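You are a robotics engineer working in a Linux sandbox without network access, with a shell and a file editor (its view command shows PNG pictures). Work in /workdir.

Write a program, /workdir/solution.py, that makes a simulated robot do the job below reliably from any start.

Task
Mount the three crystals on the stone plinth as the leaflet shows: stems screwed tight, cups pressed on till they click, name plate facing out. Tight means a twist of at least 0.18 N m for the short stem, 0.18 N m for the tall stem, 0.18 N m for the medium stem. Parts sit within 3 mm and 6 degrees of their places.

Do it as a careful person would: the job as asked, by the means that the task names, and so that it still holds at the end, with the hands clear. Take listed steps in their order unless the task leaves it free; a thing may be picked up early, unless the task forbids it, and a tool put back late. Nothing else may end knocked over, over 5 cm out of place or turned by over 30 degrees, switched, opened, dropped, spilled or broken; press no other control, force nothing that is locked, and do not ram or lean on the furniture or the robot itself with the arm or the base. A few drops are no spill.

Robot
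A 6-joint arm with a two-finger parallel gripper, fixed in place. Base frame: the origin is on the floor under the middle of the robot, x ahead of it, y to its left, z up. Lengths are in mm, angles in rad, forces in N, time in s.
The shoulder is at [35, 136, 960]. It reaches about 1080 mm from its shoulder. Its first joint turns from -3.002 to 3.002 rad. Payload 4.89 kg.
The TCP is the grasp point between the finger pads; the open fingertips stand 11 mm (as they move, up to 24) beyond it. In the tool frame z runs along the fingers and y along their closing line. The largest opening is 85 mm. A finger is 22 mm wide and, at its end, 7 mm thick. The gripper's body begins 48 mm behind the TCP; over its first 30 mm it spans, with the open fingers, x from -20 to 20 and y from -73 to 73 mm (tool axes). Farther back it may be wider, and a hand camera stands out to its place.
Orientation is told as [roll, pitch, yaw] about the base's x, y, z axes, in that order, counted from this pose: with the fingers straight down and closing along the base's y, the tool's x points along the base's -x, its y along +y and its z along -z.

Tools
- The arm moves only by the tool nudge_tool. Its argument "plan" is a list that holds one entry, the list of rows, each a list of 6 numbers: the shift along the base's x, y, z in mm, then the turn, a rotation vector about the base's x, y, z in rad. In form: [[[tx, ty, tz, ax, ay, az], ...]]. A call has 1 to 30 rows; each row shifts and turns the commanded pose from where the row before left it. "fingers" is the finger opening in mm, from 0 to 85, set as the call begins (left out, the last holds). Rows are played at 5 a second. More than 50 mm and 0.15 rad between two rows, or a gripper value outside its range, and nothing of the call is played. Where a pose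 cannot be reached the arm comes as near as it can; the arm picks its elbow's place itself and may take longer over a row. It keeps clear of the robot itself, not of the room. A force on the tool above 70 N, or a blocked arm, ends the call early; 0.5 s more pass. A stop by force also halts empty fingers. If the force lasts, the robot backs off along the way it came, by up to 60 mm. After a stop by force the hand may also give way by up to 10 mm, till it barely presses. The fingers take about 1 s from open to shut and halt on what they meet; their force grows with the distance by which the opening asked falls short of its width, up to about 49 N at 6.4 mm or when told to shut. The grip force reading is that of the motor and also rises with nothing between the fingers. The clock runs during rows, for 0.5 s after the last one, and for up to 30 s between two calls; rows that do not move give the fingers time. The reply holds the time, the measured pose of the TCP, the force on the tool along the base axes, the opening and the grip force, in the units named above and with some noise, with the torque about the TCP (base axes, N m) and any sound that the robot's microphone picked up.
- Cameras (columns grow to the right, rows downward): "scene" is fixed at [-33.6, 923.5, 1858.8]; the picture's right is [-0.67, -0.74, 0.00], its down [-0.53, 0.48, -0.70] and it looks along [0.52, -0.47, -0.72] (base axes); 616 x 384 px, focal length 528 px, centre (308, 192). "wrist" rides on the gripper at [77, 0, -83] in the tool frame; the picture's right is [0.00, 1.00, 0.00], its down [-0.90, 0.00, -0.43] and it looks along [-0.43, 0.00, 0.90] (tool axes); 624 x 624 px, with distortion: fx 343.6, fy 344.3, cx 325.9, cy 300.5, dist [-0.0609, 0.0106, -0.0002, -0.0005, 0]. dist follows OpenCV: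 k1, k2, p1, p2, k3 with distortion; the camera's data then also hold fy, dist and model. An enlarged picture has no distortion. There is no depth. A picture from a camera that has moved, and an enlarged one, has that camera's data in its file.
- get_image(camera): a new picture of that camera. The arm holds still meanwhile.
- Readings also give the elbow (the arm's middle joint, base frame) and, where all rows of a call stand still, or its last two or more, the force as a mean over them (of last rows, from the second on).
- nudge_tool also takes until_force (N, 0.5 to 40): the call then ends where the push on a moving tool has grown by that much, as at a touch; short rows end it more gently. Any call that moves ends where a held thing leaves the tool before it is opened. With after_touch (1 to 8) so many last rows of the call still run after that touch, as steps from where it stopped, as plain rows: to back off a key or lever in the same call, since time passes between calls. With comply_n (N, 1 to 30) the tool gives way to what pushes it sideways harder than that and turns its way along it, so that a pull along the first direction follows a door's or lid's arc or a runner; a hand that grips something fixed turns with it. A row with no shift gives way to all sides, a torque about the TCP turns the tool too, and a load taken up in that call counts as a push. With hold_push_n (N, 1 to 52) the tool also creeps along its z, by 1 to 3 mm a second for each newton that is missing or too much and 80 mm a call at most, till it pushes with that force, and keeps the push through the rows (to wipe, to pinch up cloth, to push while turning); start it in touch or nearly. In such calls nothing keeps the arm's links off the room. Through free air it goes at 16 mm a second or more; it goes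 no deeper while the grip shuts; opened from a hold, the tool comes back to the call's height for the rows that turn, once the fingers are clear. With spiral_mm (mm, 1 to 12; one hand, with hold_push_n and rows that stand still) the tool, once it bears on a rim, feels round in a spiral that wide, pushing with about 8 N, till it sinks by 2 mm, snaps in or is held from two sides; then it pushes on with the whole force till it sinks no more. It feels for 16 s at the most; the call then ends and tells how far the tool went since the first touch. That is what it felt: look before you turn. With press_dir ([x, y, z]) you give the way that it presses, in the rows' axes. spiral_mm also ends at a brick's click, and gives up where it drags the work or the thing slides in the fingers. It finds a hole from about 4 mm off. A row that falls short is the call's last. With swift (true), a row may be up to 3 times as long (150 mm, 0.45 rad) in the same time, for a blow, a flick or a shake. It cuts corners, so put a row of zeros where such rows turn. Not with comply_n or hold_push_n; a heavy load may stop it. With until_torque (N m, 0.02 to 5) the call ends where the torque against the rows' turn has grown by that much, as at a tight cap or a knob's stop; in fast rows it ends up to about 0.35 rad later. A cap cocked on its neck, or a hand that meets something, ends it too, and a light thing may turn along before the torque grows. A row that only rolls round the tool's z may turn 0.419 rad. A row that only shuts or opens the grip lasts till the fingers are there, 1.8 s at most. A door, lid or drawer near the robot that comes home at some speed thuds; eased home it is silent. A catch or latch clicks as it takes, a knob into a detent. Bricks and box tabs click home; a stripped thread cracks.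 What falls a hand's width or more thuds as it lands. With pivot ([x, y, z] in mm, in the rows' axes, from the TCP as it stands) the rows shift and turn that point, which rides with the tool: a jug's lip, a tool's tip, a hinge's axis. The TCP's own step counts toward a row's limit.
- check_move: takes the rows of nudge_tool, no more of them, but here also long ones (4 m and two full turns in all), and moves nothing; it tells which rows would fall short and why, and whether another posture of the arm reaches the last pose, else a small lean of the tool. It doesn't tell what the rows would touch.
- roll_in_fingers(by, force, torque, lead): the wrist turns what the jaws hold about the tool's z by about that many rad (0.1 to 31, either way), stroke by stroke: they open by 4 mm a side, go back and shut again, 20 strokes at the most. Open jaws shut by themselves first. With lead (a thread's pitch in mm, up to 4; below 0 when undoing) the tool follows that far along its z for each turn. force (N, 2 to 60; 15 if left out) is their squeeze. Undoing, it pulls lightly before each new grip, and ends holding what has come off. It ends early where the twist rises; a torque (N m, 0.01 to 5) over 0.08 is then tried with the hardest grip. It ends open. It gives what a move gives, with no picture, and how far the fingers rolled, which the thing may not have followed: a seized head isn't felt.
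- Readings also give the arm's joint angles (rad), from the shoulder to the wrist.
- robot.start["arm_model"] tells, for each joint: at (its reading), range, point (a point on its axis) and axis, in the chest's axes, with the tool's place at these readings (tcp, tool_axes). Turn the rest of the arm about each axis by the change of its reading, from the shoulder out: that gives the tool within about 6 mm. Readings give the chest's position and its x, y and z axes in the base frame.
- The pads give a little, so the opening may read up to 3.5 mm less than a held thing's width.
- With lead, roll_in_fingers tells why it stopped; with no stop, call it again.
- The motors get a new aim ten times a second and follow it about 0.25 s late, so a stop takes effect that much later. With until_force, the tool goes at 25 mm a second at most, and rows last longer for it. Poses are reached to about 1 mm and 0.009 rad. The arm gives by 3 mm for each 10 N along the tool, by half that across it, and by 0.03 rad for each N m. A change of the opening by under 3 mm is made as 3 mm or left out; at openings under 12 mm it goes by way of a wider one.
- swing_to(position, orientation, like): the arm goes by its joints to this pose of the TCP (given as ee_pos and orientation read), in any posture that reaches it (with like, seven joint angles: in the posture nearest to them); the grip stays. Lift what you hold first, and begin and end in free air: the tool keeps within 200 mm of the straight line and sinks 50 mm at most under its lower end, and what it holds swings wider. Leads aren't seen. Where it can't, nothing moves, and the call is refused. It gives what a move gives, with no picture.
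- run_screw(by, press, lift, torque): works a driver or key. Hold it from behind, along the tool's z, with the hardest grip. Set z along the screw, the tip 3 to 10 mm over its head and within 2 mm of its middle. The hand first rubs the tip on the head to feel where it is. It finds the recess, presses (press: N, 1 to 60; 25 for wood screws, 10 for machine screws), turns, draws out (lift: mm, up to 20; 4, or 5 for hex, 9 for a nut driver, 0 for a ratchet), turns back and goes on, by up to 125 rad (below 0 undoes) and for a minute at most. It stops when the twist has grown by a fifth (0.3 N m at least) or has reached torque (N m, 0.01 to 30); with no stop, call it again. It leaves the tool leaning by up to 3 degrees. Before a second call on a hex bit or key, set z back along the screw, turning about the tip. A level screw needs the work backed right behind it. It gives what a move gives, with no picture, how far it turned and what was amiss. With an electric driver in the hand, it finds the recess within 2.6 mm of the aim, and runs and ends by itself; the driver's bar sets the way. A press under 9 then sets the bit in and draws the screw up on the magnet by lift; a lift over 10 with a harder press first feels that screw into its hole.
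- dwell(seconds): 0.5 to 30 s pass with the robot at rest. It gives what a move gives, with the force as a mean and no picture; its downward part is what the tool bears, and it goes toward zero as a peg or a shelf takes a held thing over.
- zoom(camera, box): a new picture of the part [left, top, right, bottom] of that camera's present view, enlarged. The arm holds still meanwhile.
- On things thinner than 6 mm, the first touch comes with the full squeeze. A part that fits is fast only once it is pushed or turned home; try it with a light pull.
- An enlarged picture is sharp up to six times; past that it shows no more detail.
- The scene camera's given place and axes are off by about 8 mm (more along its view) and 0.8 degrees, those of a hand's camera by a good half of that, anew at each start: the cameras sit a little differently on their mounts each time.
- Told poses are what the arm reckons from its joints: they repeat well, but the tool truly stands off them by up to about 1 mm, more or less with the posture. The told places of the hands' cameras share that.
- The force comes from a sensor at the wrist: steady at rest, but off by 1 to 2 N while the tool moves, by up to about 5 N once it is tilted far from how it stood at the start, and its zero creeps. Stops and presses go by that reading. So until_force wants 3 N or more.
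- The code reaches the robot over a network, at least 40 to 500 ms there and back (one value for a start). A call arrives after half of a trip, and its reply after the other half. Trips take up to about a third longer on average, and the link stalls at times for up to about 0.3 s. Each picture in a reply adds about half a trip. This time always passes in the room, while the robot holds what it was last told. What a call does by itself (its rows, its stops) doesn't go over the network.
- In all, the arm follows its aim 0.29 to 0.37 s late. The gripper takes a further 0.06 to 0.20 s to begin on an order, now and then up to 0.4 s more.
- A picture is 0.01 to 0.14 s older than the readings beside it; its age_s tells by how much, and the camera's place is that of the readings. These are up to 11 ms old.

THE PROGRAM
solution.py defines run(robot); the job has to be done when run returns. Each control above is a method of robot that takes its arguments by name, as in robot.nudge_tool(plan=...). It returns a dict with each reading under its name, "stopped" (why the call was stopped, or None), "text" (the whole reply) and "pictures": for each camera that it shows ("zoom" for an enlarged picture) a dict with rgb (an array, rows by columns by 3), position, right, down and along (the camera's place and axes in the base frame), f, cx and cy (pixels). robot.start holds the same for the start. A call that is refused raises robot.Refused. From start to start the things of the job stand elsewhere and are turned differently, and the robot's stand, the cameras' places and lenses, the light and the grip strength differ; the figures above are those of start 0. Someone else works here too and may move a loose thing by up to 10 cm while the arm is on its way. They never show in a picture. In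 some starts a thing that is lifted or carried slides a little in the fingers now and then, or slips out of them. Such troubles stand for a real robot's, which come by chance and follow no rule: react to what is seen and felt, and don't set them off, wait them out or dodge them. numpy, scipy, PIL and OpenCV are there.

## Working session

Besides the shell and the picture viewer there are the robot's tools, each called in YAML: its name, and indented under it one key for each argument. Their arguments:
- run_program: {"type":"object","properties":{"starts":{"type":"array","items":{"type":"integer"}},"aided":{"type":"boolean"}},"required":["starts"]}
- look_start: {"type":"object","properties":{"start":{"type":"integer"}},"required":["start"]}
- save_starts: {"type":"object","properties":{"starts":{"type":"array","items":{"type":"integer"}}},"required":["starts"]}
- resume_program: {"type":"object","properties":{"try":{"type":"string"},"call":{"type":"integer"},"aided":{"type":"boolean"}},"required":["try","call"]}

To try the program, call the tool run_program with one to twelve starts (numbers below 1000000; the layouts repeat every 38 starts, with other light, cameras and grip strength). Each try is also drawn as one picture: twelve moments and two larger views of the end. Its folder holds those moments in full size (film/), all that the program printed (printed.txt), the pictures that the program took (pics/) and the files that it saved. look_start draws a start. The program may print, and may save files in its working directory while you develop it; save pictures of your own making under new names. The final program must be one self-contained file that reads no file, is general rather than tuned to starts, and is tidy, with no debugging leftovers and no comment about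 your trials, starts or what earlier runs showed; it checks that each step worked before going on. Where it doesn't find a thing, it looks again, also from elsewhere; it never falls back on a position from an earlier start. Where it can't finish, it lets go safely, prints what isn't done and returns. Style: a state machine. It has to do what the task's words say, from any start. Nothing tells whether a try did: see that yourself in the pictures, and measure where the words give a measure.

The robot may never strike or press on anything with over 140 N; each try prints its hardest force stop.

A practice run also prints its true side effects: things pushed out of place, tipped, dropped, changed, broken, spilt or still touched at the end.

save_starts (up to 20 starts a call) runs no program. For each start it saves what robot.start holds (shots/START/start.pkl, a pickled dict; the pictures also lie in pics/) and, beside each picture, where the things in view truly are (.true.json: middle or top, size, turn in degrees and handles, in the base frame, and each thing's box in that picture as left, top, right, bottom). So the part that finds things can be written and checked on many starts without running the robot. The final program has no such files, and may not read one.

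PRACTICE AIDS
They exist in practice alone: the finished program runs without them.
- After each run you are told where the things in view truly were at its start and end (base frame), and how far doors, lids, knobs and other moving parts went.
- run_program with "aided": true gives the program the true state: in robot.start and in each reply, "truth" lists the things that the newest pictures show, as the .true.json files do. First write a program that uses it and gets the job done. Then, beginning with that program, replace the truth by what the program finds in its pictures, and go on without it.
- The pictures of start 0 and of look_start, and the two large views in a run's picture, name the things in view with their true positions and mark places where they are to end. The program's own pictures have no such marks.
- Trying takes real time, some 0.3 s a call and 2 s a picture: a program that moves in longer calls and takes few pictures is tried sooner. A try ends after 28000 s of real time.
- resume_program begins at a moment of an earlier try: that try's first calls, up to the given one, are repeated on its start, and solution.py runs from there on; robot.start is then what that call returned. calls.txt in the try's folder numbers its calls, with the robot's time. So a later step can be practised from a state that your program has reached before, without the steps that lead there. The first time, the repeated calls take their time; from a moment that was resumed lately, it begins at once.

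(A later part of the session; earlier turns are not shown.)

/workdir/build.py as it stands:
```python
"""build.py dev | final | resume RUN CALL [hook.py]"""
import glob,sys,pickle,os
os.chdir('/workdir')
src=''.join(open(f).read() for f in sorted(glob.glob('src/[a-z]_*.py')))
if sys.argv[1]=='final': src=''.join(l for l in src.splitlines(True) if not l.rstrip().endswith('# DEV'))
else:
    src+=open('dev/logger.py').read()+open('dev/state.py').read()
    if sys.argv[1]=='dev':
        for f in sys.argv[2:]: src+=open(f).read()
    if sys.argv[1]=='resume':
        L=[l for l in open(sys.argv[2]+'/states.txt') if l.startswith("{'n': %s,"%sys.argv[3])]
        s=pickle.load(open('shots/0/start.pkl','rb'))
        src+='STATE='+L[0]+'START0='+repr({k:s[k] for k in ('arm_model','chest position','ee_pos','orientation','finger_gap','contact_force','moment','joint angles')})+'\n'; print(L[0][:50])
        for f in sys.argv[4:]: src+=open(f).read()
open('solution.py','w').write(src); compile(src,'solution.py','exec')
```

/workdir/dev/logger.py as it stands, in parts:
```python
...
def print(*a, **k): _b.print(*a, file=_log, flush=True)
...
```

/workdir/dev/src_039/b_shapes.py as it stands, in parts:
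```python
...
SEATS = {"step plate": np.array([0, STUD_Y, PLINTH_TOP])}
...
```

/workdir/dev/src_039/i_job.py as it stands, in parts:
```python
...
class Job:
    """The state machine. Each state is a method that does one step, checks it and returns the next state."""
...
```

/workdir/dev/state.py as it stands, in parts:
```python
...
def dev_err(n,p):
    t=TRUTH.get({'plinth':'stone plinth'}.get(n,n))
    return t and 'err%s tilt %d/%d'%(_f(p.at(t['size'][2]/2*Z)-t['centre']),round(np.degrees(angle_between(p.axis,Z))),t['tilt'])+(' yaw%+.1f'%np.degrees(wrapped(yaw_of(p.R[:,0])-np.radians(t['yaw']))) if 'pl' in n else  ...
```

run_program:
  starts: [100,101,102,103,104,105,106,107]

```text
start 100: the program ran to its end; ended at 1409 s after 697 calls; force stops 0; side effects: none; picture: runs/039_start100/film.png
truly, at the start (base frame, mm): stone plinth middle [764.0, 228.0, 764.0], turned -92.0 degrees; step plate middle [648.0, 182.0, 761.0], turned -81.0 degrees; name plate middle [793.0, -35.0, 765.0], turned -84.0 degrees; rose quartz ball middle [711.0, -109.0, 774.0], turned 55.0 degrees; amethyst point middle [529.0, 74.0, 778.0], turned 30.0 degrees; selenite tower middle [524.0, -99.0, 774.0], turned -117.0 degrees; short stem middle [661.0, 393.0, 753.0], turned -96.0 degrees; claw cup middle [713.0, 645.0, 757.0], turned 17.0 degrees; tall stem middle [579.0, 495.0, 754.0], turned -166.0 degrees; deep cup middle [883.0, 263.0, 756.0], turned -70.0 degrees; medium stem middle [593.0, 406.0, 753.0], turned -110.0 degrees; wide cup middle [734.0, 444.0, 760.0], turned 165.0 degrees; plate rest middle [648.0, 182.0, 749.0], turned -81.0 degrees; crystal board middle [718.0, -42.0, 749.0], turned -84.0 degrees
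truly, at the end (base frame, mm): stone plinth middle [764.0, 228.0, 764.0], turned -92.0 degrees; step plate middle [778.0, 227.0, 776.0], turned -92.0 degrees; name plate middle [729.0, 229.0, 789.0], turned -92.0 degrees; rose quartz ball middle [781.0, 307.0, 864.0], turned 98.0 degrees; amethyst point middle [779.0, 227.0, 931.0], turned 42.0 degrees; selenite tower middle [775.0, 147.0, 897.0], turned -89.0 degrees; short stem middle [781.0, 307.0, 806.0], turned 36.0 degrees; claw cup middle [781.0, 307.0, 841.0], turned -16.0 degrees; tall stem middle [778.0, 227.0, 833.0], turned 77.0 degrees; deep cup middle [778.0, 227.0, 895.0], turned -77.0 degrees; medium stem middle [775.0, 147.0, 818.0], turned 166.0 degrees; wide cup middle [775.0, 147.0, 860.0], turned 135.0 degrees; plate rest middle [648.0, 182.0, 749.0], turned -81.0 degrees; crystal board middle [718.0, -42.0, 749.0], turned -84.0 degrees
Mounted: step plate.
Mounted: short stem.
Mounted: tall stem.
Mounted: medium stem.
Setback: the claw cup is not fast yet.
Mounted: claw cup.
Mounted: deep cup.
Mounted: wide cup.
Mounted: rose quartz ball.
Mounted: amethyst point.
Mounted: selenite tower.
Mounted: name plate.
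The crystal stand is complete.

start 101: the program ran to its end; ended at 1496 s after 709 calls; force stops 0; side effects: none; picture: runs/039_start101/film.png
truly, at the start (base frame, mm): stone plinth middle [728.0, -305.0, 764.0], turned -109.0 degrees; step plate middle [575.0, -363.0, 761.0], turned -84.0 degrees; name plate middle [713.0, -604.0, 765.0], turned -78.0 degrees; rose quartz ball middle [468.0, -362.0, 764.0], turned 70.0 degrees; amethyst point middle [493.0, -256.0, 778.0], turned -43.0 degrees; selenite tower middle [819.0, -514.0, 774.0], turned -61.0 degrees; short stem middle [589.0, -196.0, 753.0], turned 164.0 degrees; claw cup middle [488.0, -63.0, 757.0], turned 96.0 degrees; tall stem middle [818.0, -127.0, 753.0], turned -132.0 degrees; deep cup middle [905.0, -65.0, 756.0], turned 87.0 degrees; medium stem middle [522.0, -148.0, 753.0], turned 170.0 degrees; wide cup middle [663.0, 76.0, 750.0], turned 124.0 degrees; blue lead middle [555.0, 190.0, 743.0]; blue plug middle [648.0, 154.0, 746.0], turned -90.0 degrees; blue plug middle [648.0, 226.0, 746.0], turned -90.0 degrees; green lead middle [556.0, 320.0, 743.0]
truly, at the end (base frame, mm): stone plinth middle [728.0, -305.0, 764.0], turned -109.0 degrees; step plate middle [741.0, -309.0, 776.0], turned -108.0 degrees; name plate middle [694.0, -294.0, 789.0], turned -108.0 degrees; rose quartz ball middle [766.0, -233.0, 864.0], turned 97.0 degrees; amethyst point middle [741.0, -309.0, 931.0], turned -33.0 degrees; selenite tower middle [716.0, -385.0, 897.0], turned -65.0 degrees; short stem middle [766.0, -233.0, 806.0], turned 170.0 degrees; claw cup middle [766.0, -233.0, 841.0], turned 72.0 degrees; tall stem middle [741.0, -309.0, 833.0], turned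 113.0 degrees; deep cup middle [741.0, -309.0, 895.0], turned 54.0 degrees; medium stem middle [715.0, -385.0, 818.0], turned 161.0 degrees; wide cup middle [715.0, -385.0, 860.0], turned 106.0 degrees; blue lead middle [555.0, 190.0, 743.0]; blue plug middle [648.0, 154.0, 746.0], turned -90.0 degrees; blue plug middle [648.0, 226.0, 746.0], turned -90.0 degrees; green lead middle [556.0, 320.0, 743.0]
Mounted: step plate.
Setback: the short stem left the fingers.
Mounted: short stem.
Mounted: tall stem.
Mounted: medium stem.
Mounted: claw cup.
Mounted: deep cup.
Mounted: wide cup.
Mounted: rose quartz ball.
Mounted: amethyst point.
Mounted: selenite tower.
Mounted: name plate.
The crystal stand is complete.

start 102: the program ran to its end; ended at 1537 s after 721 calls; force stops 0; side effects: none; picture: runs/039_start102/film.png
truly, at the start (base frame, mm): stone plinth middle [730.0, 203.0, 764.0], turned -69.0 degrees; step plate middle [583.0, 198.0, 761.0], turned -89.0 degrees; name plate middle [792.0, -39.0, 765.0], turned -89.0 degrees; rose quartz ball middle [492.0, 290.0, 764.0], turned 142.0 degrees; amethyst point middle [730.0, -86.0, 788.0], turned -17.0 degrees; selenite tower middle [559.0, 11.0, 774.0], turned -40.0 degrees; short stem middle [709.0, 379.0, 753.0], turned -82.0 degrees; claw cup middle [852.0, 526.0, 757.0], turned -9.0 degrees; tall stem middle [673.0, 620.0, 753.0], turned 12.0 degrees; deep cup middle [816.0, 614.0, 756.0], turned -3.0 degrees; medium stem middle [849.0, 422.0, 753.0], turned -7.0 degrees; wide cup middle [513.0, 438.0, 750.0], turned -35.0 degrees; plate rest middle [583.0, 198.0, 749.0], turned -89.0 degrees; crystal board middle [717.0, -40.0, 749.0], turned -89.0 degrees
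truly, at the end (base frame, mm): stone plinth middle [730.0, 203.0, 764.0], turned -69.0 degrees; step plate middle [743.0, 208.0, 776.0], turned -69.0 degrees; name plate middle [696.0, 190.0, 789.0], turned -69.0 degrees; rose quartz ball middle [714.0, 283.0, 864.0], turned 134.0 degrees; amethyst point middle [743.0, 209.0, 931.0], turned 6.0 degrees; selenite tower middle [772.0, 134.0, 897.0], turned -31.0 degrees; short stem middle [714.0, 283.0, 806.0], turned -51.0 degrees; claw cup middle [714.0, 283.0, 841.0], turned -39.0 degrees; tall stem middle [743.0, 208.0, 833.0], turned 131.0 degrees; deep cup middle [743.0, 208.0, 895.0], turned -31.0 degrees; medium stem middle [772.0, 134.0, 818.0], turned -52.0 degrees; wide cup middle [772.0, 134.0, 860.0], turned -43.0 degrees; plate rest middle [583.0, 198.0, 749.0], turned -89.0 degrees; crystal board middle [717.0, -40.0, 749.0], turned -89.0 degrees
Mounted: step plate.
Mounted: short stem.
Mounted: tall stem.
Mounted: medium stem.
Mounted: claw cup.
Mounted: deep cup.
Mounted: wide cup.
Mounted: rose quartz ball.
Mounted: amethyst point.
Mounted: selenite tower.
Mounted: name plate.
The crystal stand is complete.

start 103: the program ran to its end; ended at 1408 s after 690 calls; force stops 0; side effects: none; picture: runs/039_start103/film.png
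truly, at the start (base frame, mm): stone plinth middle [539.0, -469.0, 764.0], turned -148.0 degrees; step plate middle [417.0, -365.0, 761.0], turned -128.0 degrees; name plate middle [451.0, -711.0, 765.0], turned -128.0 degrees; rose quartz ball middle [256.0, -526.0, 764.0], turned 49.0 degrees; amethyst point middle [172.0, -706.0, 778.0], turned 91.0 degrees; selenite tower middle [353.0, -678.0, 784.0], turned -172.0 degrees; short stem middle [868.0, -306.0, 753.0], turned 38.0 degrees; claw cup middle [794.0, -213.0, 757.0], turned -87.0 degrees; tall stem middle [721.0, -133.0, 753.0], turned 96.0 degrees; deep cup middle [691.0, -365.0, 766.0], turned -29.0 degrees; medium stem middle [562.0, -250.0, 753.0], turned 126.0 degrees; wide cup middle [603.0, -177.0, 750.0], turned 169.0 degrees; blue lead middle [810.0, -46.0, 743.0]; blue plug middle [850.0, -137.0, 746.0], turned -135.0 degrees; green lead middle [902.0, 46.0, 743.0]; peg board middle [690.0, -286.0, 749.0], turned -135.0 degrees
truly, at the end (base frame, mm): stone plinth middle [539.0, -469.0, 764.0], turned -148.0 degrees; step plate middle [547.0, -481.0, 776.0], turned -148.0 degrees; name plate middle [520.0, -439.0, 789.0], turned -148.0 degrees; rose quartz ball middle [614.0, -439.0, 864.0], turned 81.0 degrees; amethyst point middle [546.0, -481.0, 931.0], turned 137.0 degrees; selenite tower middle [479.0, -524.0, 897.0], turned -158.0 degrees; short stem middle [614.0, -439.0, 806.0], turned 82.0 degrees; tall stem middle [547.0, -481.0, 833.0], turned 157.0 degrees; deep cup middle [547.0, -481.0, 895.0], turned -50.0 degrees; medium stem middle [479.0, -524.0, 818.0], turned 140.0 degrees; wide cup middle [479.0, -524.0, 860.0], turned 141.0 degrees; blue lead middle [810.0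, -46.0, 743.0]; blue plug middle [850.0, -137.0, 746.0], turned -135.0 degrees; green lead middle [902.0, 46.0, 743.0]; peg board middle [690.0, -286.0, 749.0], turned -135.0 degrees; blue plug middle [901.0, -86.0, 746.0], turned -135.0 degrees
Mounted: step plate.
Mounted: short stem.
Mounted: tall stem.
Mounted: medium stem.
Mounted: claw cup.
Mounted: deep cup.
Mounted: wide cup.
Mounted: rose quartz ball.
Mounted: amethyst point.
Mounted: selenite tower.
Mounted: name plate.
The crystal stand is complete.

start 104: the program ran to its end; ended at 2204 s after 1040 calls; force stops 0; side effects: none; picture: runs/039_start104/film.png
truly, at the start (base frame, mm): stone plinth middle [664.0, -24.0, 764.0], turned -101.0 degrees; step plate middle [545.0, -45.0, 761.0], turned -90.0 degrees; name plate middle [750.0, -269.0, 765.0], turned -56.0 degrees; rose quartz ball middle [502.0, -412.0, 764.0], turned -50.0 degrees; amethyst point middle [524.0, -193.0, 778.0], turned -13.0 degrees; selenite tower middle [458.0, -102.0, 774.0], turned 121.0 degrees; short stem middle [503.0, 240.0, 753.0], turned 28.0 degrees; claw cup middle [453.0, 77.0, 757.0], turned -113.0 degrees; tall stem middle [886.0, 90.0, 753.0], turned -136.0 degrees; deep cup middle [874.0, 284.0, 756.0], turned -77.0 degrees; medium stem middle [671.0, 197.0, 763.0], turned -125.0 degrees; wide cup middle [836.0, 221.0, 750.0], turned 65.0 degrees; blue lead middle [555.0, 490.0, 743.0]; peg board middle [640.0, 235.0, 749.0], turned -90.0 degrees; blue plug middle [648.0, 454.0, 746.0], turned -90.0 degrees; blue plug middle [648.0, 526.0, 746.0], turned -90.0 degrees
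truly, at the end (base frame, mm): stone plinth middle [664.0, -24.0, 764.0], turned -101.0 degrees; step plate middle [678.0, -27.0, 776.0], turned -101.0 degrees; name plate middle [750.0, -269.0, 765.0], turned -56.0 degrees; rose quartz ball middle [502.0, -412.0, 764.0], turned -50.0 degrees; amethyst point middle [524.0, -193.0, 778.0], turned -13.0 degrees; selenite tower middle [458.0, -102.0, 774.0], turned 121.0 degrees; short stem middle [693.0, 52.0, 806.0], turned -129.0 degrees; claw cup middle [453.0, 77.0, 757.0], turned -113.0 degrees; tall stem middle [678.0, -26.0, 834.0], turned 165.0 degrees; deep cup middle [874.0, 284.0, 756.0], turned -77.0 degrees; medium stem middle [663.0, -105.0, 819.0], turned 68.0 degrees; wide cup middle [836.0, 221.0, 750.0], turned 65.0 degrees; blue lead middle [555.0, 490.0, 743.0]; peg board middle [640.0, 235.0, 749.0], turned -90.0 degrees; blue plug middle [648.0, 454.0, 746.0], turned -90.0 degrees; blue plug middle [648.0, 526.0, 746.0], turned -90.0 degrees
Mounted: step plate.
Mounted: short stem.
Mounted: tall stem.
Mounted: medium stem.
Setback: the claw cup is nowhere to be seen.
Setback: the claw cup is nowhere to be seen.
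Setback: the claw cup is nowhere to be seen.
Setback: the claw cup is nowhere to be seen.
Setback: the claw cup is nowhere to be seen.
Setback: the claw cup is nowhere to be seen.
Setback: the claw cup is nowhere to be seen.
Setback: the claw cup is nowhere to be seen.
Setback: the claw cup is nowhere to be seen.
Setback: the claw cup is nowhere to be seen.
Setback: the claw cup is nowhere to be seen.
Setback: the claw cup is nowhere to be seen.
Setback: the claw cup is nowhere to be seen.
Setback: the claw cup is nowhere to be seen.
Setback: the claw cup is nowhere to be seen.
Setback: the claw cup is nowhere to be seen.
Setback: the claw cup is nowhere to be seen.
Setback: the claw cup is nowhere to be seen.
Setback: the claw cup is nowhere to be seen.
Setback: the claw cup is nowhere to be seen.
Setback: the claw cup is nowhere to be seen.
Not done: claw cup, deep cup, wide cup, rose quartz ball, amethyst point, selenite tower, name plate.

start 105: the program ran to its end; ended at 1644 s after 762 calls; force stops 0; side effects: none; picture: runs/039_start105/film.png
truly, at the start (base frame, mm): stone plinth middle [750.0, 252.0, 764.0], turned -62.0 degrees; step plate middle [593.0, 272.0, 761.0], turned -88.0 degrees; name plate middle [775.0, 12.0, 765.0], turned -88.0 degrees; rose quartz ball middle [848.0, -6.0, 764.0], turned -155.0 degrees; amethyst point middle [527.0, -4.0, 778.0], turned -66.0 degrees; selenite tower middle [547.0, 54.0, 774.0], turned -146.0 degrees; short stem middle [630.0, 560.0, 763.0], turned 66.0 degrees; claw cup middle [709.0, 455.0, 757.0], turned 141.0 degrees; tall stem middle [555.0, 520.0, 753.0], turned 30.0 degrees; deep cup middle [609.0, 433.0, 756.0], turned 111.0 degrees; medium stem middle [843.0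, 555.0, 753.0], turned 67.0 degrees; wide cup middle [763.0, 615.0, 760.0], turned -55.0 degrees; plate rest middle [593.0, 272.0, 749.0], turned -88.0 degrees
truly, at the end (base frame, mm): stone plinth middle [750.0, 252.0, 764.0], turned -62.0 degrees; step plate middle [763.0, 259.0, 776.0], turned -62.0 degrees; name plate middle [718.0, 235.0, 789.0], turned -62.0 degrees; rose quartz ball middle [724.0, 329.0, 864.0], turned -141.0 degrees; amethyst point middle [762.0, 259.0, 931.0], turned -47.0 degrees; selenite tower middle [800.0, 188.0, 897.0], turned -140.0 degrees; short stem middle [724.0, 329.0, 806.0], turned 18.0 degrees; claw cup middle [724.0, 329.0, 841.0], turned 148.0 degrees; tall stem middle [762.0, 258.0, 833.0], turned -170.0 degrees; deep cup middle [762.0, 258.0, 895.0], turned 90.0 degrees; medium stem middle [800.0, 188.0, 818.0], turned 1.0 degrees; wide cup middle [800.0, 188.0, 860.0], turned -87.0 degrees; plate rest middle [593.0, 272.0, 749.0], turned -88.0 degrees
Mounted: step plate.
Mounted: short stem.
Mounted: tall stem.
Mounted: medium stem.
Mounted: claw cup.
Mounted: deep cup.
Setback: the wide cup is not fast yet.
Mounted: wide cup.
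Mounted: rose quartz ball.
Mounted: amethyst point.
Mounted: selenite tower.
Mounted: name plate.
The crystal stand is complete.

start 106: the program ran to its end; ended at 1678 s after 703 calls; force stops 0; side effects: none; picture: runs/039_start106/film.png
truly, at the start (base frame, mm): stone plinth middle [875.0, 31.0, 764.0], turned -76.0 degrees; step plate middle [689.0, -5.0, 761.0], turned -98.0 degrees; name plate middle [939.0, -238.0, 765.0], turned -92.0 degrees; rose quartz ball middle [649.0, -310.0, 764.0], turned 77.0 degrees; amethyst point middle [598.0, 32.0, 778.0], turned 92.0 degrees; selenite tower middle [701.0, -239.0, 758.0], turned -99.0 degrees; short stem middle [635.0, 152.0, 753.0], turned 88.0 degrees; claw cup middle [799.0, 423.0, 757.0], turned 52.0 degrees; tall stem middle [731.0, 187.0, 758.0], turned -61.0 degrees; deep cup middle [627.0, 259.0, 756.0], turned -59.0 degrees; medium stem middle [647.0, 336.0, 753.0], turned -102.0 degrees; wide cup middle [825.0, 279.0, 760.0], turned -123.0 degrees
truly, at the end (base frame, mm): stone plinth middle [875.0, 31.0, 764.0], turned -76.0 degrees; step plate middle [889.0, 34.0, 776.0], turned -76.0 degrees; name plate middle [840.0, 22.0, 789.0], turned -76.0 degrees; rose quartz ball middle [869.0, 112.0, 864.0], turned 106.0 degrees; amethyst point middle [888.0, 34.0, 931.0], turned 104.0 degrees; selenite tower middle [908.0, -44.0, 897.0], turned -156.0 degrees; short stem middle [869.0, 112.0, 806.0], turned -149.0 degrees; claw cup middle [869.0, 112.0, 841.0], turned 29.0 degrees; tall stem middle [889.0, 34.0, 833.0], turned 151.0 degrees; deep cup middle [889.0, 34.0, 895.0], turned -73.0 degrees; medium stem middle [908.0, -44.0, 818.0], turned -172.0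 degrees; wide cup middle [908.0, -44.0, 860.0], turned -140.0 degrees
Mounted: step plate.
Mounted: short stem.
Mounted: tall stem.
Mounted: medium stem.
Mounted: claw cup.
Mounted: deep cup.
Mounted: wide cup.
Mounted: rose quartz ball.
Mounted: amethyst point.
Mounted: selenite tower.
Mounted: name plate.
The crystal stand is complete.

start 107: the program ran to its end; ended at 1567 s after 760 calls; force stops 0; side effects: none; picture: runs/039_start107/film.png
truly, at the start (base frame, mm): stone plinth middle [861.0, -33.0, 764.0], turned 47.0 degrees; step plate middle [689.0, -32.0, 761.0], turned -90.0 degrees; name plate middle [869.0, -326.0, 765.0], turned -108.0 degrees; rose quartz ball middle [668.0, -384.0, 764.0], turned 25.0 degrees; amethyst point middle [716.0, -263.0, 788.0], turned 117.0 degrees; selenite tower middle [638.0, -217.0, 774.0], turned 102.0 degrees; short stem middle [624.0, 108.0, 753.0], turned 93.0 degrees; claw cup middle [631.0, 201.0, 757.0], turned -74.0 degrees; tall stem middle [947.0, 242.0, 759.0], turned -55.0 degrees; deep cup middle [620.0, -133.0, 756.0], turned 165.0 degrees; medium stem middle [954.0, 177.0, 753.0], turned 13.0 degrees; wide cup middle [833.0, 336.0, 750.0], turned -32.0 degrees
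truly, at the end (base frame, mm): stone plinth middle [861.0, -33.0, 764.0], turned 47.0 degrees; step plate middle [851.0, -23.0, 776.0], turned -133.0 degrees; name plate middle [887.0, -58.0, 789.0], turned 47.0 degrees; rose quartz ball middle [796.0, -81.0, 864.0], turned 57.0 degrees; amethyst point middle [851.0, -24.0, 931.0], turned 122.0 degrees; selenite tower middle [905.0, 35.0, 897.0], turned 123.0 degrees; tall stem middle [851.0, -23.0, 833.0], turned -45.0 degrees; deep cup middle [851.0, -23.0, 895.0], turned 167.0 degrees; medium stem middle [905.0, 35.0, 818.0], turned -125.0 degrees; wide cup middle [905.0, 35.0, 860.0], turned -51.0 degrees
Mounted: step plate.
Setback: the short stem left the fingers.
Setback: the short stem is no longer where it was.
Setback: the short stem is not where it was.
Mounted: short stem.
Mounted: tall stem.
Mounted: medium stem.
Mounted: claw cup.
Mounted: deep cup.
Mounted: wide cup.
Mounted: rose quartz ball.
Mounted: amethyst point.
Mounted: selenite tower.
Mounted: name plate.
The crystal stand is complete.
```

```bash
cd /workdir && ls runs/039_start104 && ls runs/039_start104/pics | wc -l && cat src/f_survey.py
```

```text
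calls.txt
film
film.png
pics
printed.txt
solution.py
980
# ---------------------------------------------------------------- finding things

SURE, POSSIBLE = 0.43, 0.28  # likenesses at which a thing counts as found, and as worth a closer look
RIM = 20.0  # the bench's wooden rim, which looks much like brass, is searched apart


def level_attitudes(height=0.0, period=2 * np.pi, step=0.07):
    return [level_pose(height * Z, yaw) for yaw in np.arange(0, period, step)]


def is_upright(pose):
    return bool(pose.axis[2] > 0.999)


def resting_attitudes(shape, heights, leaning):
    """The ways a round thing can lie with its lowest point at one of these heights, if asked also propped up."""
    if isinstance(shape, Ball):
        return [Pose(height * Z) for height in heights]
    corners = np.array([(side * (r + x), 0, z + end * half) for x, _, z, r, _, half, _ in shape.solids
                        for side in (-1, 1) for end in (-1, 1)])
    hull = cv2.convexHull(np.float32(corners[:, ::2]))[:, 0].astype(float)
    centre = shape.patch.mean(0) * Z
    tilts = list(np.linspace(0, np.pi, 13)) if leaning else []
    for a, b in zip(hull, np.roll(hull, -1, axis=0)):
        along, length = unit(b - a), np.linalg.norm(b - a)
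        if a[0] + b[0] > -0.1 and length > 11 and -4 < (centre[::2] - a) @ along < length + 4 and not leaning:
            tilts.append(np.arctan2(along[1], along[0]))
    attitudes = []
    for tilt in (tilt for tilt in tilts if abs(tilt) < 2.4 or shape.height < 40):  # only a cup stands on its head
        tipped = turn(tilt * Y)
        count = int(np.pi * max(shape.height, 2 * shape.radius) * abs(np.sin(tilt)) / 6.5)
        yaws = np.arange(count) * 2 * np.pi / count if count else np.arange(0, shape.symmetry or 0.1, 0.35)
        for yaw, height in itertools.product(yaws, heights):
            foot = -(tipped @ centre) * [1, 1, 0] + (height - np.min(corners @ tipped[2])) * Z
            attitudes.append(level_pose((0, 0, 0), yaw) @ Pose(foot, tipped))
    return attitudes


def ends_in(holder, offsets, leans=(0,)):
    """The poses of the name plate standing on one end in its holder, at these offsets along the slot."""
    return [holder @ facing @ Pose(R=turn(lean * X)) @ Pose((x - 15 * side, 0, 45), turn(side * np.pi / 2 * Y))
            for x, lean, facing, side in itertools.product(offsets, leans, (Pose(), HALF_TURN), (-1, 1))]


def lettering(pose, views, heights):
    """From 0 (blank) to 1: how plainly letters show at these heights on the name plate's front; 0.5 if out of sight."""
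    points = pose.at([(x, -1.5, z) for z in heights for x in np.arange(-32, 32, 0.5)])
    found = []
    for view in views:
        seen = view.sees(points)
        if seen.mean() > 0.6 and -unit(pose.local(view.camera.p))[1] > max(0.25, 0.65 * view.grain(pose.p)):
            light = np.log(sample(view.rgb, view.project(points)).mean(1) + 12).reshape(len(heights), -1)
            ripple = ndimage.uniform_filter1d(light, 3) - ndimage.uniform_filter1d(light, 17)
            found.append(np.median(np.abs(ripple.ravel()[seen])))
    return ramp(np.mean(found), 0.05, 0.12) if found else 0.5


def read_name_plate(score, pose, views):
    """Turns a fit of the name plate so that its title line is at the top, and marks it down if its front is blank."""
    flips = pose, pose.turned(turn(np.pi * pose.R[:, 1]), pose.at(SHAPES["name plate"].middle))
    titles = [lettering(flip, views, (21, 22.5, 24)) for flip in flips]
    return score * min(1.0, 0.4 + 1.2 * max(titles)), flips[int(titles[1] > titles[0] + 0.2)]


class Surveyor:
    """Looks for things with the hand camera and keeps the scene up to date."""

    def __init__(self, arm, scene):
        self.arm, self.scene = arm, scene
        self.wide = []
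        self.doubted = collections.defaultdict(list)  # places where a thing was believed to be, and was not had

    def doubt(self, name):
        self.doubted[name].append(self.scene.poses.pop(name).at(SHAPES[name].middle))

    def weighed(self, name, score, pose):
        """Marks a likeness down toward the merely possible for each time that its place has led nowhere."""
        times = sum(np.linalg.norm(pose.at(SHAPES[name].middle) - point) < 20 for point in self.doubted[name])
        return min(score, POSSIBLE + (score - POSSIBLE) * 0.5 ** times)

    def spots(self, views, shape, near, radius, step, height, least=0.5):
        """Places on the bench near a point above which one of the thing's colours is seen at that height."""
        bench = self.scene.bench
        x, y, _ = bench.frame.local(near)
        steps = np.arange(-radius, radius, step)
        points = grid(bench.frame, x + steps, y + steps)
        keep = (bench.inset(points) > -10) & (np.linalg.norm((points - near)[..., :2], axis=2) < radius)
        kinds = {shape.colour_from(shape.middle + side) for side in (Y, -Y)}
        tone = sum(mosaic(views, points + height * Z, kind)[0] for kind in kinds)
        return points[keep & (tone > least)]

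    def find_flat(self, name, views, near, radius, grain, attitudes, least=0.5):
        """The best (likeness, pose) pairs for a level thing."""
        shape = SHAPES[name]
        spots = self.spots(views, shape, near, radius, 2 * grain, attitudes[0].at(shape.patch.mean(0))[2], least)
        found = []
        for pose in sweep(shape, views, spots, attitudes, grain, 8, 3):
            chosen = best_views(views, pose.at(shape.patch), 5)
            pose = fit(shape, pose, chosen, LEVEL, grain * np.array([1.5, 1.0, 0.6, 0.3, 0.15]))
            found.append((likeness(shape, pose, chosen, grain / 3, min(2.5, len(views) / 3), strict=True), pose))
        return sorted(found, key=lambda entry: -entry[0]) or [(0.0, Pose())]

    def overview(self, swing):
        """From high up, finds the bench and roughly the plinth and the leaflet."""
        arm, scene = self.arm, self.scene
        fixed = arm.robot.start["pictures"]["scene"]
        watched = fixed["position"] + fixed["along"] * (BENCH_HEIGHT - fixed["position"][2]) / fixed["along"][2]
        ahead = yaw_of(watched) + swing
        self.wide = []
        for lean in (0.5, 0.0, -0.5):
            R = turn(ahead * Z) @ turn(lean * X) @ turn(-0.25 * Y) @ FINGERS_DOWN
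            arm.travel(Pose(520 * heading(ahead) + (BENCH_HEIGHT + 640) * Z - R @ CAMERA.p, R), 85)
            self.wide.append(arm.picture([0, 0, *arm.lens["rgb"].shape[1::-1]]))
        self.read_overview(750 * heading(ahead))

    def read_overview(self, near):
        scene = self.scene
        scene.bench = Bench.seen_in(self.wide, self.arm.optics, near)
        score, pose = self.find_flat("plinth", self.wide[1:2], near, 500, 4.0, level_attitudes(), 0.3)[0]
        if score < 0.3:
            raise Trouble("the plinth is not in view")
        scene.poses["plinth"] = pose
        facing = [level_pose((0, 0, 0), yaw_of(-scene.bench.frame.R[:, 1]) + a) for a in np.arange(-0.6, 0.6, 0.04)]
        for name, radius in (("leaflet", 550), ("other leaflet", 1200)):
            for score, pose in self.find_flat(name, self.wide, near, radius, 6.0, facing, 0.1):
                if score > 0.25 and (name == "leaflet" or np.linalg.norm(pose.p - near) > 550):
                    scene.poses[name] = pose
                    break

    def measure_plinth(self):
        """Looks at the plinth from all round, which also tells how the camera sits on the hand."""
        arm, scene = self.arm, self.scene
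        top = scene.poses["plinth"].at(PLINTH_TOP * Z)
        views = []
        for pitch, lean, spin in ((-0.1, -0.4, 0), (0.1, 0.1, -1.4), (-0.3, 0, -2.6), (-0.55, 0, 0),
                                  (-0.1, 0.4, 0.4), (0.0, -0.1, 1.6), (-0.3, 0.1, 2.6)):
            options = (arm.viewpoint(top, (pitch - more, lean, spin), distance)
                       for more in (0, 0.15, 0.3, 0.45) for distance in (300, 350, 400, 450, 500))
            pose = next((pose for pose in options if pose), None)
            if pose:
                arm.travel(pose)
                views.append(arm.close_up(top, 155))
        self.read_plinth(views)

    def read_plinth(self, views):
        scene = self.scene
        plinth = calibrate(self.arm.optics, scene.poses["plinth"], views + self.wide)
        if len(views) < 4 or likeness(SHAPES["plinth"], plinth, views) < 0.5:
            raise Trouble("the plinth could not be measured")
        scene.poses["plinth"] = plinth
        for view, name in itertools.product(self.wide, scene.poses.keys() - {"plinth"}):
            view.hide(scene.poses[name].at(LEAFLET.edges[:, :3]), 9)
        scene.bench = Bench.seen_in(self.wide, self.arm.optics, scene.bench.frame.p)
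        scene.bench.frame.p[2] = plinth.p[2]

    def fly_over(self, twist):
        """Overlapping pictures of the bench on both sides of the plinth."""
        arm, bench = self.arm, self.scene.bench
        middle = bench.frame.local(self.scene.poses["plinth"].p)[1]
        ys = np.linspace(max(middle - 350, bench.low[1] + 200), min(middle + 370, bench.high[1] - 200), 5)
        views = []
        for x, y in [(bench.low[0] + 140, y) for y in ys] + [(bench.low[0] + 340, y) for y in ys[::-1]]:
            point = bench.frame.at((x, y, 0))
            spin = wrapped(yaw_of(bench.frame.R[:, 0]) - yaw_of(point)) + 0.15 + twist / 2
            options = (arm.viewpoint(point, (pitch, lean, spin), distance) for lean in (0, -0.2, 0.2)
                       for pitch in (0.05, -0.1, -0.25, -0.4, -0.55) for distance in (440, 490, 540))
            pose = next((pose for pose in options if pose), None)
            if pose:
                arm.travel(pose, 85)
                views += [arm.picture([0, 0, 350, 350]), arm.picture([274, 0, 624, 350])]
        return views

    def search(self, near, twist):
        """Looks over the bench, and closely round a point if one is given; finds all that is not where it was."""
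        scene = self.scene
        views = []
        if near is not None:
            with contextlib.suppress(Trouble):
                views += self.look_round(np.append(near[:2], scene.bench.level + 20), 170, 360, twist)
        self.read_bench(views + self.fly_over(twist))

    def read_bench(self, views):
        scene = self.scene
        self.follow_plinth(views)
        for name in scene.poses.keys() & {*FIXTURES, *SEATS} - set(scene.mounted):
            if self.judge(name, scene.poses[name], views) < SURE:
                del scene.poses[name]
        scene.clutter = scene.clutter[:0]
        if scene.due and scene.due not in scene.poses:
            for pose in (scene.seats(scene.due)[0].shifted(up * Z) for up in (5.0, 2.5, 0.0)):
                if self.judge(scene.due, pose, views) > SURE + 0.1:
                    scene.poses[scene.due] = pose
        self.read_fixtures(views)
        scores = self.read_parts([name for name in SEATS if name not in scene.poses], views, scene.poses["plinth"].p, 620)
        print("PARTS", {k[:4]: round(v, 2) for k, v in scores.items()})  # DEV
        self.read_clutter(views + self.wide)

    @contextlib.contextmanager
    def screened(self, name, views):
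        """For a while, leaves out of the views what other known things hide of this one."""
        screens = self.scene.screens(name, self.arm.held)
        for view in views:
            view.screens = screens
        yield
        for view in views:
            view.screens = None

    def judge(self, name, pose, views):
        """The likeness of a thing at, or within a hair of, a pose."""
        shape = SHAPES[name]
        chosen = best_views(views, pose.at(shape.patch), 6)
        with self.screened(name, chosen):
            pose = fit(shape, pose, chosen, UPRIGHT, (1.2, 0.8, 0.5))
            score = likeness(shape, pose, chosen, strict=True)
            if name == "name plate":
                score, _ = read_name_plate(score, pose, chosen)
        print("JUDGE", name, round(score, 2))  # DEV
        return self.weighed(name, score, pose)

    def follow_plinth(self, views):
        """Finds the plinth again if it has been moved."""
        old = self.scene.poses["plinth"]
        still = self.judge("plinth", old, views)
        if still < 0.6:
            score, pose = max(((self.judge("plinth", pose, views), pose) for _, pose in self.find_flat(
                "plinth", views, old.p, 200, 3.0, [Pose(R=turn(a * Z) @ old.R) for a in np.arange(-1.2, 1.2, 0.05)], -1)),
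                key=lambda entry: entry[0])
            if score > max(still + 0.05, POSSIBLE):
                self.scene.move_plinth(pose)

    def read_fixtures(self, views):
        """Finds the two boards, the name plate in its holder and the step plate on its rest."""
        poses = self.scene.poses
        for name, least, attitudes in (
                ("crystal board", 0.3, level_attitudes()), ("peg board", 0.3, level_attitudes(0, np.pi)),
                ("step plate", 0.58, level_attitudes(REST_TOP, np.pi)), ("plate rest", 0.3, level_attitudes(0, np.pi))):
            found = [] if name in poses else self.find_flat(name, views, poses["plinth"].p, 520, 3.0, attitudes)
            print("FLAT", name, [round(score, 2) for score, _ in found])  # DEV
            found = [(score, pose) for score, pose in found if score > least and self.scene.overlap(name, pose) < 0.1]
            if name == "crystal board":
                found = [(likeness(SHAPES[name], pose, views, strict=True)
                          * (0.2 + likeness(SHAPES["name plate"], pose @ HOLDER, views, 1.0, strict=True)), pose)
                         for _, board in found for pose in (board, board @ HALF_TURN)]
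            if found:
                poses[name] = max(found, key=lambda entry: entry[0])[1]
                if name == "step plate":
                    poses.setdefault("plate rest", poses[name].shifted(-REST_TOP * Z))
        if "name plate" not in poses and "crystal board" in poses:
            if self.judge("name plate", poses["crystal board"] @ HOLDER, views) > SURE:
                poses["name plate"] = poses["crystal board"] @ HOLDER

    def stray_plates(self, name, views, near, radius):
        """(likeness, pose) pairs for a plate that is off its usual place, perhaps aslant on something."""
        shape, scene, rough, found = SHAPES[name], self.scene, [], []
        rests = [Pose()] if name == "step plate" else [LYING, LYING @ HALF_TURN]
        slopes = [(0, 0), (0.1, 0), (0.25, 0), (0, 0.4)] + [(0, 1.0), (0, np.pi / 2)] * (name == "name plate")
        for level in (0, BOARD_TOP, REST_TOP, PLINTH_TOP + 3, STUD_TOP):
            spots = self.spots(views, shape, near, radius, 6.0, level + 5)
            spots = spots[(scene.ground(spots, 25) >= min(level, BOARD_TOP if level <= REST_TOP else PLINTH_TOP))
                          & (scene.ground(spots, -15) <= level) & (scene.bench.inset(spots) > RIM)]
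            for rest, (pitch, roll) in itertools.product(rests, slopes):
                aslant, propped = Pose(R=turn(pitch * Y + roll * X)) @ rest, 0 < pitch + roll < np.pi / 2
                lift = level - aslant.at(skin_balls(shape)[:, :3])[:, 2].min()
                attitudes = [attitude @ aslant for attitude in level_attitudes(lift, np.pi * (1 + bool(pitch or roll)), 8 / shape.size)]
                fitting = spots if propped else spots[scene.ground(spots, 10) <= level]
                rough += sweep(shape, views, fitting, attitudes, 3.0, 3 if propped else 6, 5,
                               lambda at: scene.overlap(name, at) < 0.3)
        if name == "name plate" and "crystal board" in scene.poses:
            rough += ends_in(scene.poses["crystal board"] @ HOLDER, range(-30, 31, 10), (-0.2, -0.1, 0, 0.1, 0.2))[::2]
        for pose in rough:
            chosen = best_views(views, pose.at(shape.patch), 6)
            pose = fit(shape, pose, chosen, FREE, (4, 3, 2, 1.5, 1))
            if likeness(shape, pose, chosen, 1.0, 2.5, strict=True) > 0.2:
                with self.screened(name, chosen):
                    pose = fit(shape, pose, chosen, FREE, (2, 1.5, 1, 0.6, 0.4))
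                    entry = likeness(shape, pose, chosen, least=2.5, strict=True), pose
                    found.append(read_name_plate(*entry, chosen) if name == "name plate" else entry)
        return [(score, pose) for score, pose in found
                if scene.could_rest(name, pose) and scene.bench.inset(pose.at(shape.middle)) > RIM]

    def round_parts(self, name, views, near, radius, leaning):
        """(likeness, pose) pairs for a round part."""
        shape, scene = SHAPES[name], self.scene
        spots = self.spots(views, shape, near, radius, 3.0, min(20.0, shape.height / 2), 0.4)
        raised, outer = scene.ground(spots, 25), scene.bench.inset(spots) < RIM
        rough = []
        for level, at_rim in set(zip(raised, outer)):
            attitudes = resting_attitudes(shape, np.unique([0, min(level, BOARD_TOP), level]), leaning)
            for upright, group in itertools.groupby(sorted(attitudes, key=is_upright), is_upright):
                rough += sweep(shape, views, spots[(raised == level) & (outer == at_rim)], list(group), 1.5,
                               4 if upright or level > BOARD_TOP else 9, allowed=lambda at: scene.overlap(name, at) < 0.3)
        found = []
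        for pose in rough:
            chosen = best_views(views, pose.at(shape.patch[::6]), 6)
            for spreads in ((2.5, 1.8, 1.2, 0.8), (1.2, 0.8, 0.6, 0.5, 0.4)):
                pose = fit(shape, pose, chosen, FREE, spreads)
                score = likeness(shape, pose, chosen, least=2.5, strict=True)
                if score < 0.18 or not scene.could_rest(name, pose):
                    break
            else:
                found.append((score, pose))
        return found

    def candidates(self, name, views, near, radius, leaning):
        """(likeness, pose) pairs for a loose part, the best first."""
        if name in WAISTS:
            found = self.round_parts(name, views, near, radius, leaning)
        else:
            found = [] if leaning else self.stray_plates(name, views, near, radius)
        found = sorted(((self.weighed(name, *entry), entry[1]) for entry in found), key=lambda entry: -entry[0])
        return [(score, pose) for k, (score, pose) in enumerate(found)
                if all(np.linalg.norm(pose.p - other.p) > 5 for _, other in found[:k])]

    def read_parts(self, names, views, near, radius):
        """Finds loose parts so that no two share a place. Doubtful ones are sought again in every attitude."""
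        poses, scores = self.scene.poses, dict.fromkeys(names, 0.0)
        for leaning in (False, True):
            doubtful = [name for name in names if scores[name] < SURE]
            kept = {name: [(scores[name], poses.pop(name))] for name in doubtful if name in poses}
            choices = [{}]
            for name in doubtful:
                found = kept.get(name, []) * leaning + self.candidates(name, views, near, radius, leaning)[:6]
                choices += [{**chosen, name: (score, pose)} for chosen in choices for score, pose in found
                            if all(shared(name, pose, other, there) < 0.12 for other, (_, there) in chosen.items())]
                choices = sorted(choices, key=lambda chosen: -sum(score ** 3 for score, _ in chosen.values()))[:200]
            for name, (scores[name], pose) in choices[0].items():
                if scores[name] > POSSIBLE:
                    poses[name] = pose
        return scores

    def read_clutter(self, views):
        """Marks what else stands on the bench: columns behind which no view shows the bare top."""
        scene, bench = self.scene, self.scene.bench
        points = grid(bench.frame, *(np.arange(a + 45, b - 45, 8.0) for a, b in zip(bench.low, bench.high)))
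        filled, heights = np.ones(points.shape[:2], bool), np.zeros(points.shape[:2])
        for height in range(4, 125, 12):
            bare, seen = mosaic(views, points + height * Z, "bench")
            filled &= (bare < 0.2) & (seen >= 2)
            heights[filled] = height + 14
        heights = ndimage.maximum_filter(heights * ndimage.binary_opening(heights > 0, np.ones((2, 2))), 2)[1::2, 1::2]
        cells = bench.frame.local(points[1::2, 1::2][heights > 0]) - 4
        scene.clutter = np.reshape([box(12, 12, 0, h, x, y) for (x, y, _), h in zip(cells, heights[heights > 0])], (-1, 7))
        for name, pose in scene.poses.items():
            scene.place(name, pose)

    def look_round(self, point, radius, distance, twist=0.0):
        """Pictures of what is within radius of a point, from up to three sides."""
        arm = self.arm
        spin = float(np.clip(arm.wrist()[2], -1.0, 1.0))
        options = []
        for pitch, lean in itertools.product((0.2, -0.05, -0.3, -0.55, -0.8), (-0.5, -0.25, 0, 0.25, 0.5)):
            poses = (arm.viewpoint(point, (pitch + twist / 8, lean, spin + twist), distance + more) for more in (0, 60, 120))
            pose = next((pose for pose in poses if pose), None)
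            if pose:
                eye = pose.at(CAMERA.p)
                ray = unit(eye - point)
                options.append((pose, ray, min(ray[2], 0.85) - np.linalg.norm(eye - point) / 1000
                                + self.scene.sight(point, eye) / 30))
        if len(options) < 3:
            raise Trouble("there is no place to look from")

        def worth(triple):
            return sum(merit for _, _, merit in triple) + 2.5 * min(
                min(0.75, np.linalg.norm(a[1] - b[1])) for a, b in itertools.combinations(triple, 2))

        views = []
        for pose, _, _ in sorted(max(itertools.combinations(options, 3), key=worth),
                                 key=lambda option: np.linalg.norm(option[0].p - arm.aim.p)):
            arm.travel(pose, 85)
            views.append(arm.look_past(point, radius))
        return views

    @staticmethod
    def refine(shape, pose, views):
        """The best fit near a pose, with its likeness. What stands nearly plumb is taken to stand plumb."""
        flat = isinstance(shape, Flat)
        starts = [pose] + [pose.shifted(by * pose.axis) for by in ((5,) if flat or is_upright(pose) else (-10, -5, 5, 10))]
        if isinstance(shape, NamePlate):
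            foot = pose.at(shape.middle) - np.abs(pose.R[2]) @ shape.solids[0, 3:6] * Z
            starts += [pose.turned(turn(lean * np.cross(Z, pose.R[:, 1])), foot) for lean in (-0.2, -0.1, 0.1, 0.2)]
        if not flat and shape.symmetry:
            starts += [pose @ level_pose((0, 0, 0), k * shape.symmetry / 4) for k in (1, 2, 3)]
        fits = [fit(shape, start, views, FREE, (3, 2.5, 1.8, 1.2, 0.8, 0.5, 0.3)) for start in starts]
        best = max(fits, key=lambda other: likeness(shape, other, views, 0.4))
        starts = [pose] + [best.shifted(by) for by in 1.7 * np.vstack([np.eye(3), -np.eye(3)])]
        fits = [fit(shape, start, views, FREE, (0.8, 0.5, 0.3, 0.3)) for start in starts]
        best = max(fits + [best], key=lambda other: likeness(shape, other, views, 0.4))
        if flat and angle_between(best.axis, Z) < 0.2:
            level = best.turned(turn_onto(best.axis, Z), best.at(2 * shape.solids[0, :3]))
            level = fit(shape, level, views, UPRIGHT, (0.8, 0.5, 0.3, 0.3))
            best = level if likeness(shape, level, views, 0.4) > 0.8 * likeness(shape, best, views, 0.4) else best
        if angle_between(best.axis, Z) < min(0.08, 3 / shape.size) or isinstance(shape, Ball):
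            best = best.turned(turn_onto(best.axis, Z), best.at(shape.middle))
            best = fit(shape, best, views, UPRIGHT, (0.6, 0.4, 0.3))
        return likeness(shape, best, views), best

    def measure(self, name, pose, views):
        with self.screened(name, views):
            entry = self.refine(SHAPES[name], pose, views)
            return read_name_plate(*entry, views) if name == "name plate" else entry

    def rivals(self, name, pose, views):
        """Convincing (likeness, pose) pairs for a round part about there, which may lie quite another way."""
        found = [self.measure(name, other, views) for leaning in (False, True)
                 for _, other in self.candidates(name, views, pose.at(SHAPES[name].middle), 30, leaning)[:2]]
        print("RIVALS", [round(score, 2) for score, _ in found])  # DEV
        return [(score - 0.02, other) for score, other in found if score > SURE + 0.1]

    def inspect(self, name, twist):
        """Measures a thing from close by, where it is believed to be."""
        shape, pose = SHAPES[name], self.scene.poses.get(name)
        if pose is None:
            raise Lost(f"the {name} is nowhere to be seen")
        views = self.look_round(pose.at(shape.middle), shape.size + 25, max(230, 2.3 * shape.size), twist)
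        score, seen = self.measure(name, pose, views)
        if name in WAISTS and (score < SURE or not is_upright(seen)):
            score, seen = max([(score, seen), *self.rivals(name, pose, views)], key=lambda entry: entry[0])
        print("INSPECT", name, round(score, 2), (seen.p - pose.p).round(1), dev_err(name, seen))  # DEV
        if score < SURE:
            raise Lost(f"the {name} is not where it was", pose.p)
        return seen

    def plinth_in_place(self):
        """Whether one picture from where the hand is shows the plinth where it is believed to be."""
        shape, pose = SHAPES["plinth"], self.scene.poses["plinth"]
        views = [self.arm.look_past(pose.at(shape.middle), 160)]
        with self.screened("plinth", views):
            seen = fit(shape, pose, views, LEVEL)
            score = likeness(shape, seen, views, least=0.01)
        print("PLINTH", round(score, 2), round(apart(shape, pose, seen), 1), dev_err("plinth", pose))  # DEV
        return score > 0.3 and apart(shape, pose, seen) < 5.5

    def remeasure_plinth(self, twist):
        try:
            self.scene.move_plinth(self.inspect("plinth", twist))
        except Lost:
            self.follow_plinth(self.look_round(self.scene.poses["plinth"].p, 260, 450, twist))
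            self.scene.move_plinth(self.inspect("plinth", twist))
```

View /workdir/runs/039_start104/film.png

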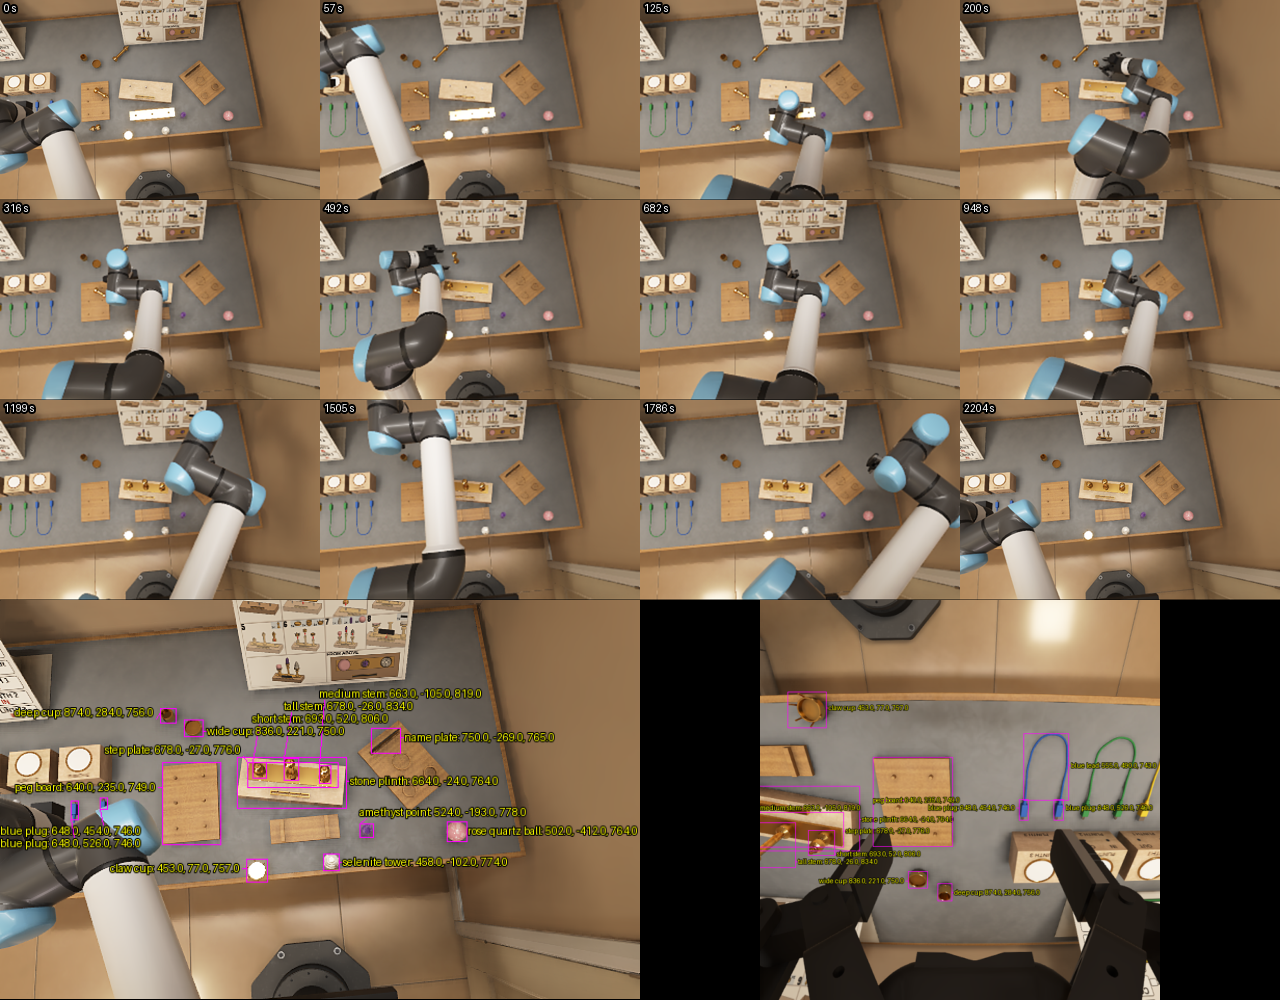

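```bash
cd /workdir && cat dev/h_look.py; cat dev/logger.py | head -50; cat > dev/h_first.py <<'E'
# dev: stop after the first search
def locate(s):
    print('FOUND',{n:dev_err(n,p) for n,p in s.scene.poses.items() if n in SEATS})
    print('MISSING',[n for n in SEATS if n not in s.scene.poses]); return None
Job.locate=locate
E
python build.py dev dev/h_first.py; df -h /workdir | tail -1
```

```text
def dev_hook(J,state):
    from PIL import Image
    arm=J.arm; r=arm.robot._r
    arm.straight(arm.aim.shifted(-14*Z),stride=3.0)
    p=r.get_image(camera='scene')['pictures']['scene']; w=arm.kinematics.link_balls(arm.kinematics.joints(arm.aim))[0,:3]-p['position']
    u,v=p['cx']+p['f']*(w@p['right'])/(w@p['along']),p['cy']+p['f']*(w@p['down'])/(w@p['along'])
    z=r.zoom(camera='scene',box=[int(u-80),int(v-50),int(u+80),int(v+50)])['pictures']['zoom']
    _pickle.dump((z,arm.joints),open('z.pkl','wb'))
    return None


# ======== development logging (not part of the final program)
import time as _time, pickle as _pickle, builtins as _b, os as _os
_log = open('log.txt', 'w'); _rec = []; TRUTH = {}; _n = [0]; _t0 = _time.time()
def print(*a, **k): _b.print(*a, file=_log, flush=True)
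def _f(v, d=1): return '[' + ','.join('%.*f' % (d, x) for x in v) + ']'
_KNOWN = ('time_s', 'ee_pos', 'orientation', 'contact_force', 'moment', 'finger_gap', 'finger_force', 'joint angles', 'elbow', 'chest position', 'chest axes', 'mean force', "joints allow a turn about the tool's z of")
class Spy:
    def __init__(s, robot):
        s._r = robot; s.start = dict(globals().get('START0', {}), **robot.start); s.Refused = robot.Refused
        if 'START0' in globals(): s.start['pictures'] = {'wrist': {}}
        for t in robot.start.get('truth') or []: TRUTH[t['name']] = t
    def __getattr__(s, name):
        def f(**kw):
            import sys
            r = getattr(s._r, name)(**kw); _n[0] += 1
            for t in r.get('truth') or []: TRUTH[t['name']] = t
            fr = sys._getframe(1); who = []
            while fr and len(who) < 3:
                if fr.f_code.co_name not in ('call', 'play', 'picture', 'close_up', 'look_past', 'straight', 'run', 'work', '<module>', '<genexpr>', '_run_code', '_run_module_as_main'): who.append(fr.f_code.co_name)
                fr = fr.f_back
            who = '<'.join(who)
            if 'ee_pos' in r:
                s.gap = r['finger_gap']
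                extra = [l.split('; the commanded')[0].replace('the force on the tool changed by as much as was asked', 'touch') for l in r['text'].split('\n') if l.split(':')[0] not in _KNOWN]
                opts = ' '.join('%s=%s' % (k, round(v, 2) if isinstance(v, float) else v) for k, v in kw.items() if k not in ('plan', 'press_dir'))
                print('#%d t%.0f %s %s %s|' % (_n[0] + _N0[0], r['time_s'], who, len(kw['plan'][0]) if 'plan' in kw else name, opts), _f(r['ee_pos']), _f(r['orientation'], 3), 'F' + _f(r.get('mean force') or r['contact_force']), 'M' + _f(r['moment'], 2), 'g%.1f/%.0f' % (r['finger_gap'], r['finger_force']), '; '.join(extra))
            elif name == 'zoom':
                p = dict(r['pictures']['zoom']); del p['rgb']
                _rec.append(dict(n=_n[0] + _N0[0], who=who, gap=s.__dict__.get('gap', 85), truth=dict(TRUTH), **p))
                print('#%d pic%d %s' % (_n[0] + _N0[0], len(_rec) - 1, who))
                _pickle.dump(_rec, open('pics.pkl', 'wb'))
            return r
        return f
/dev/vda        252G  2.8G   79G   4% /
```

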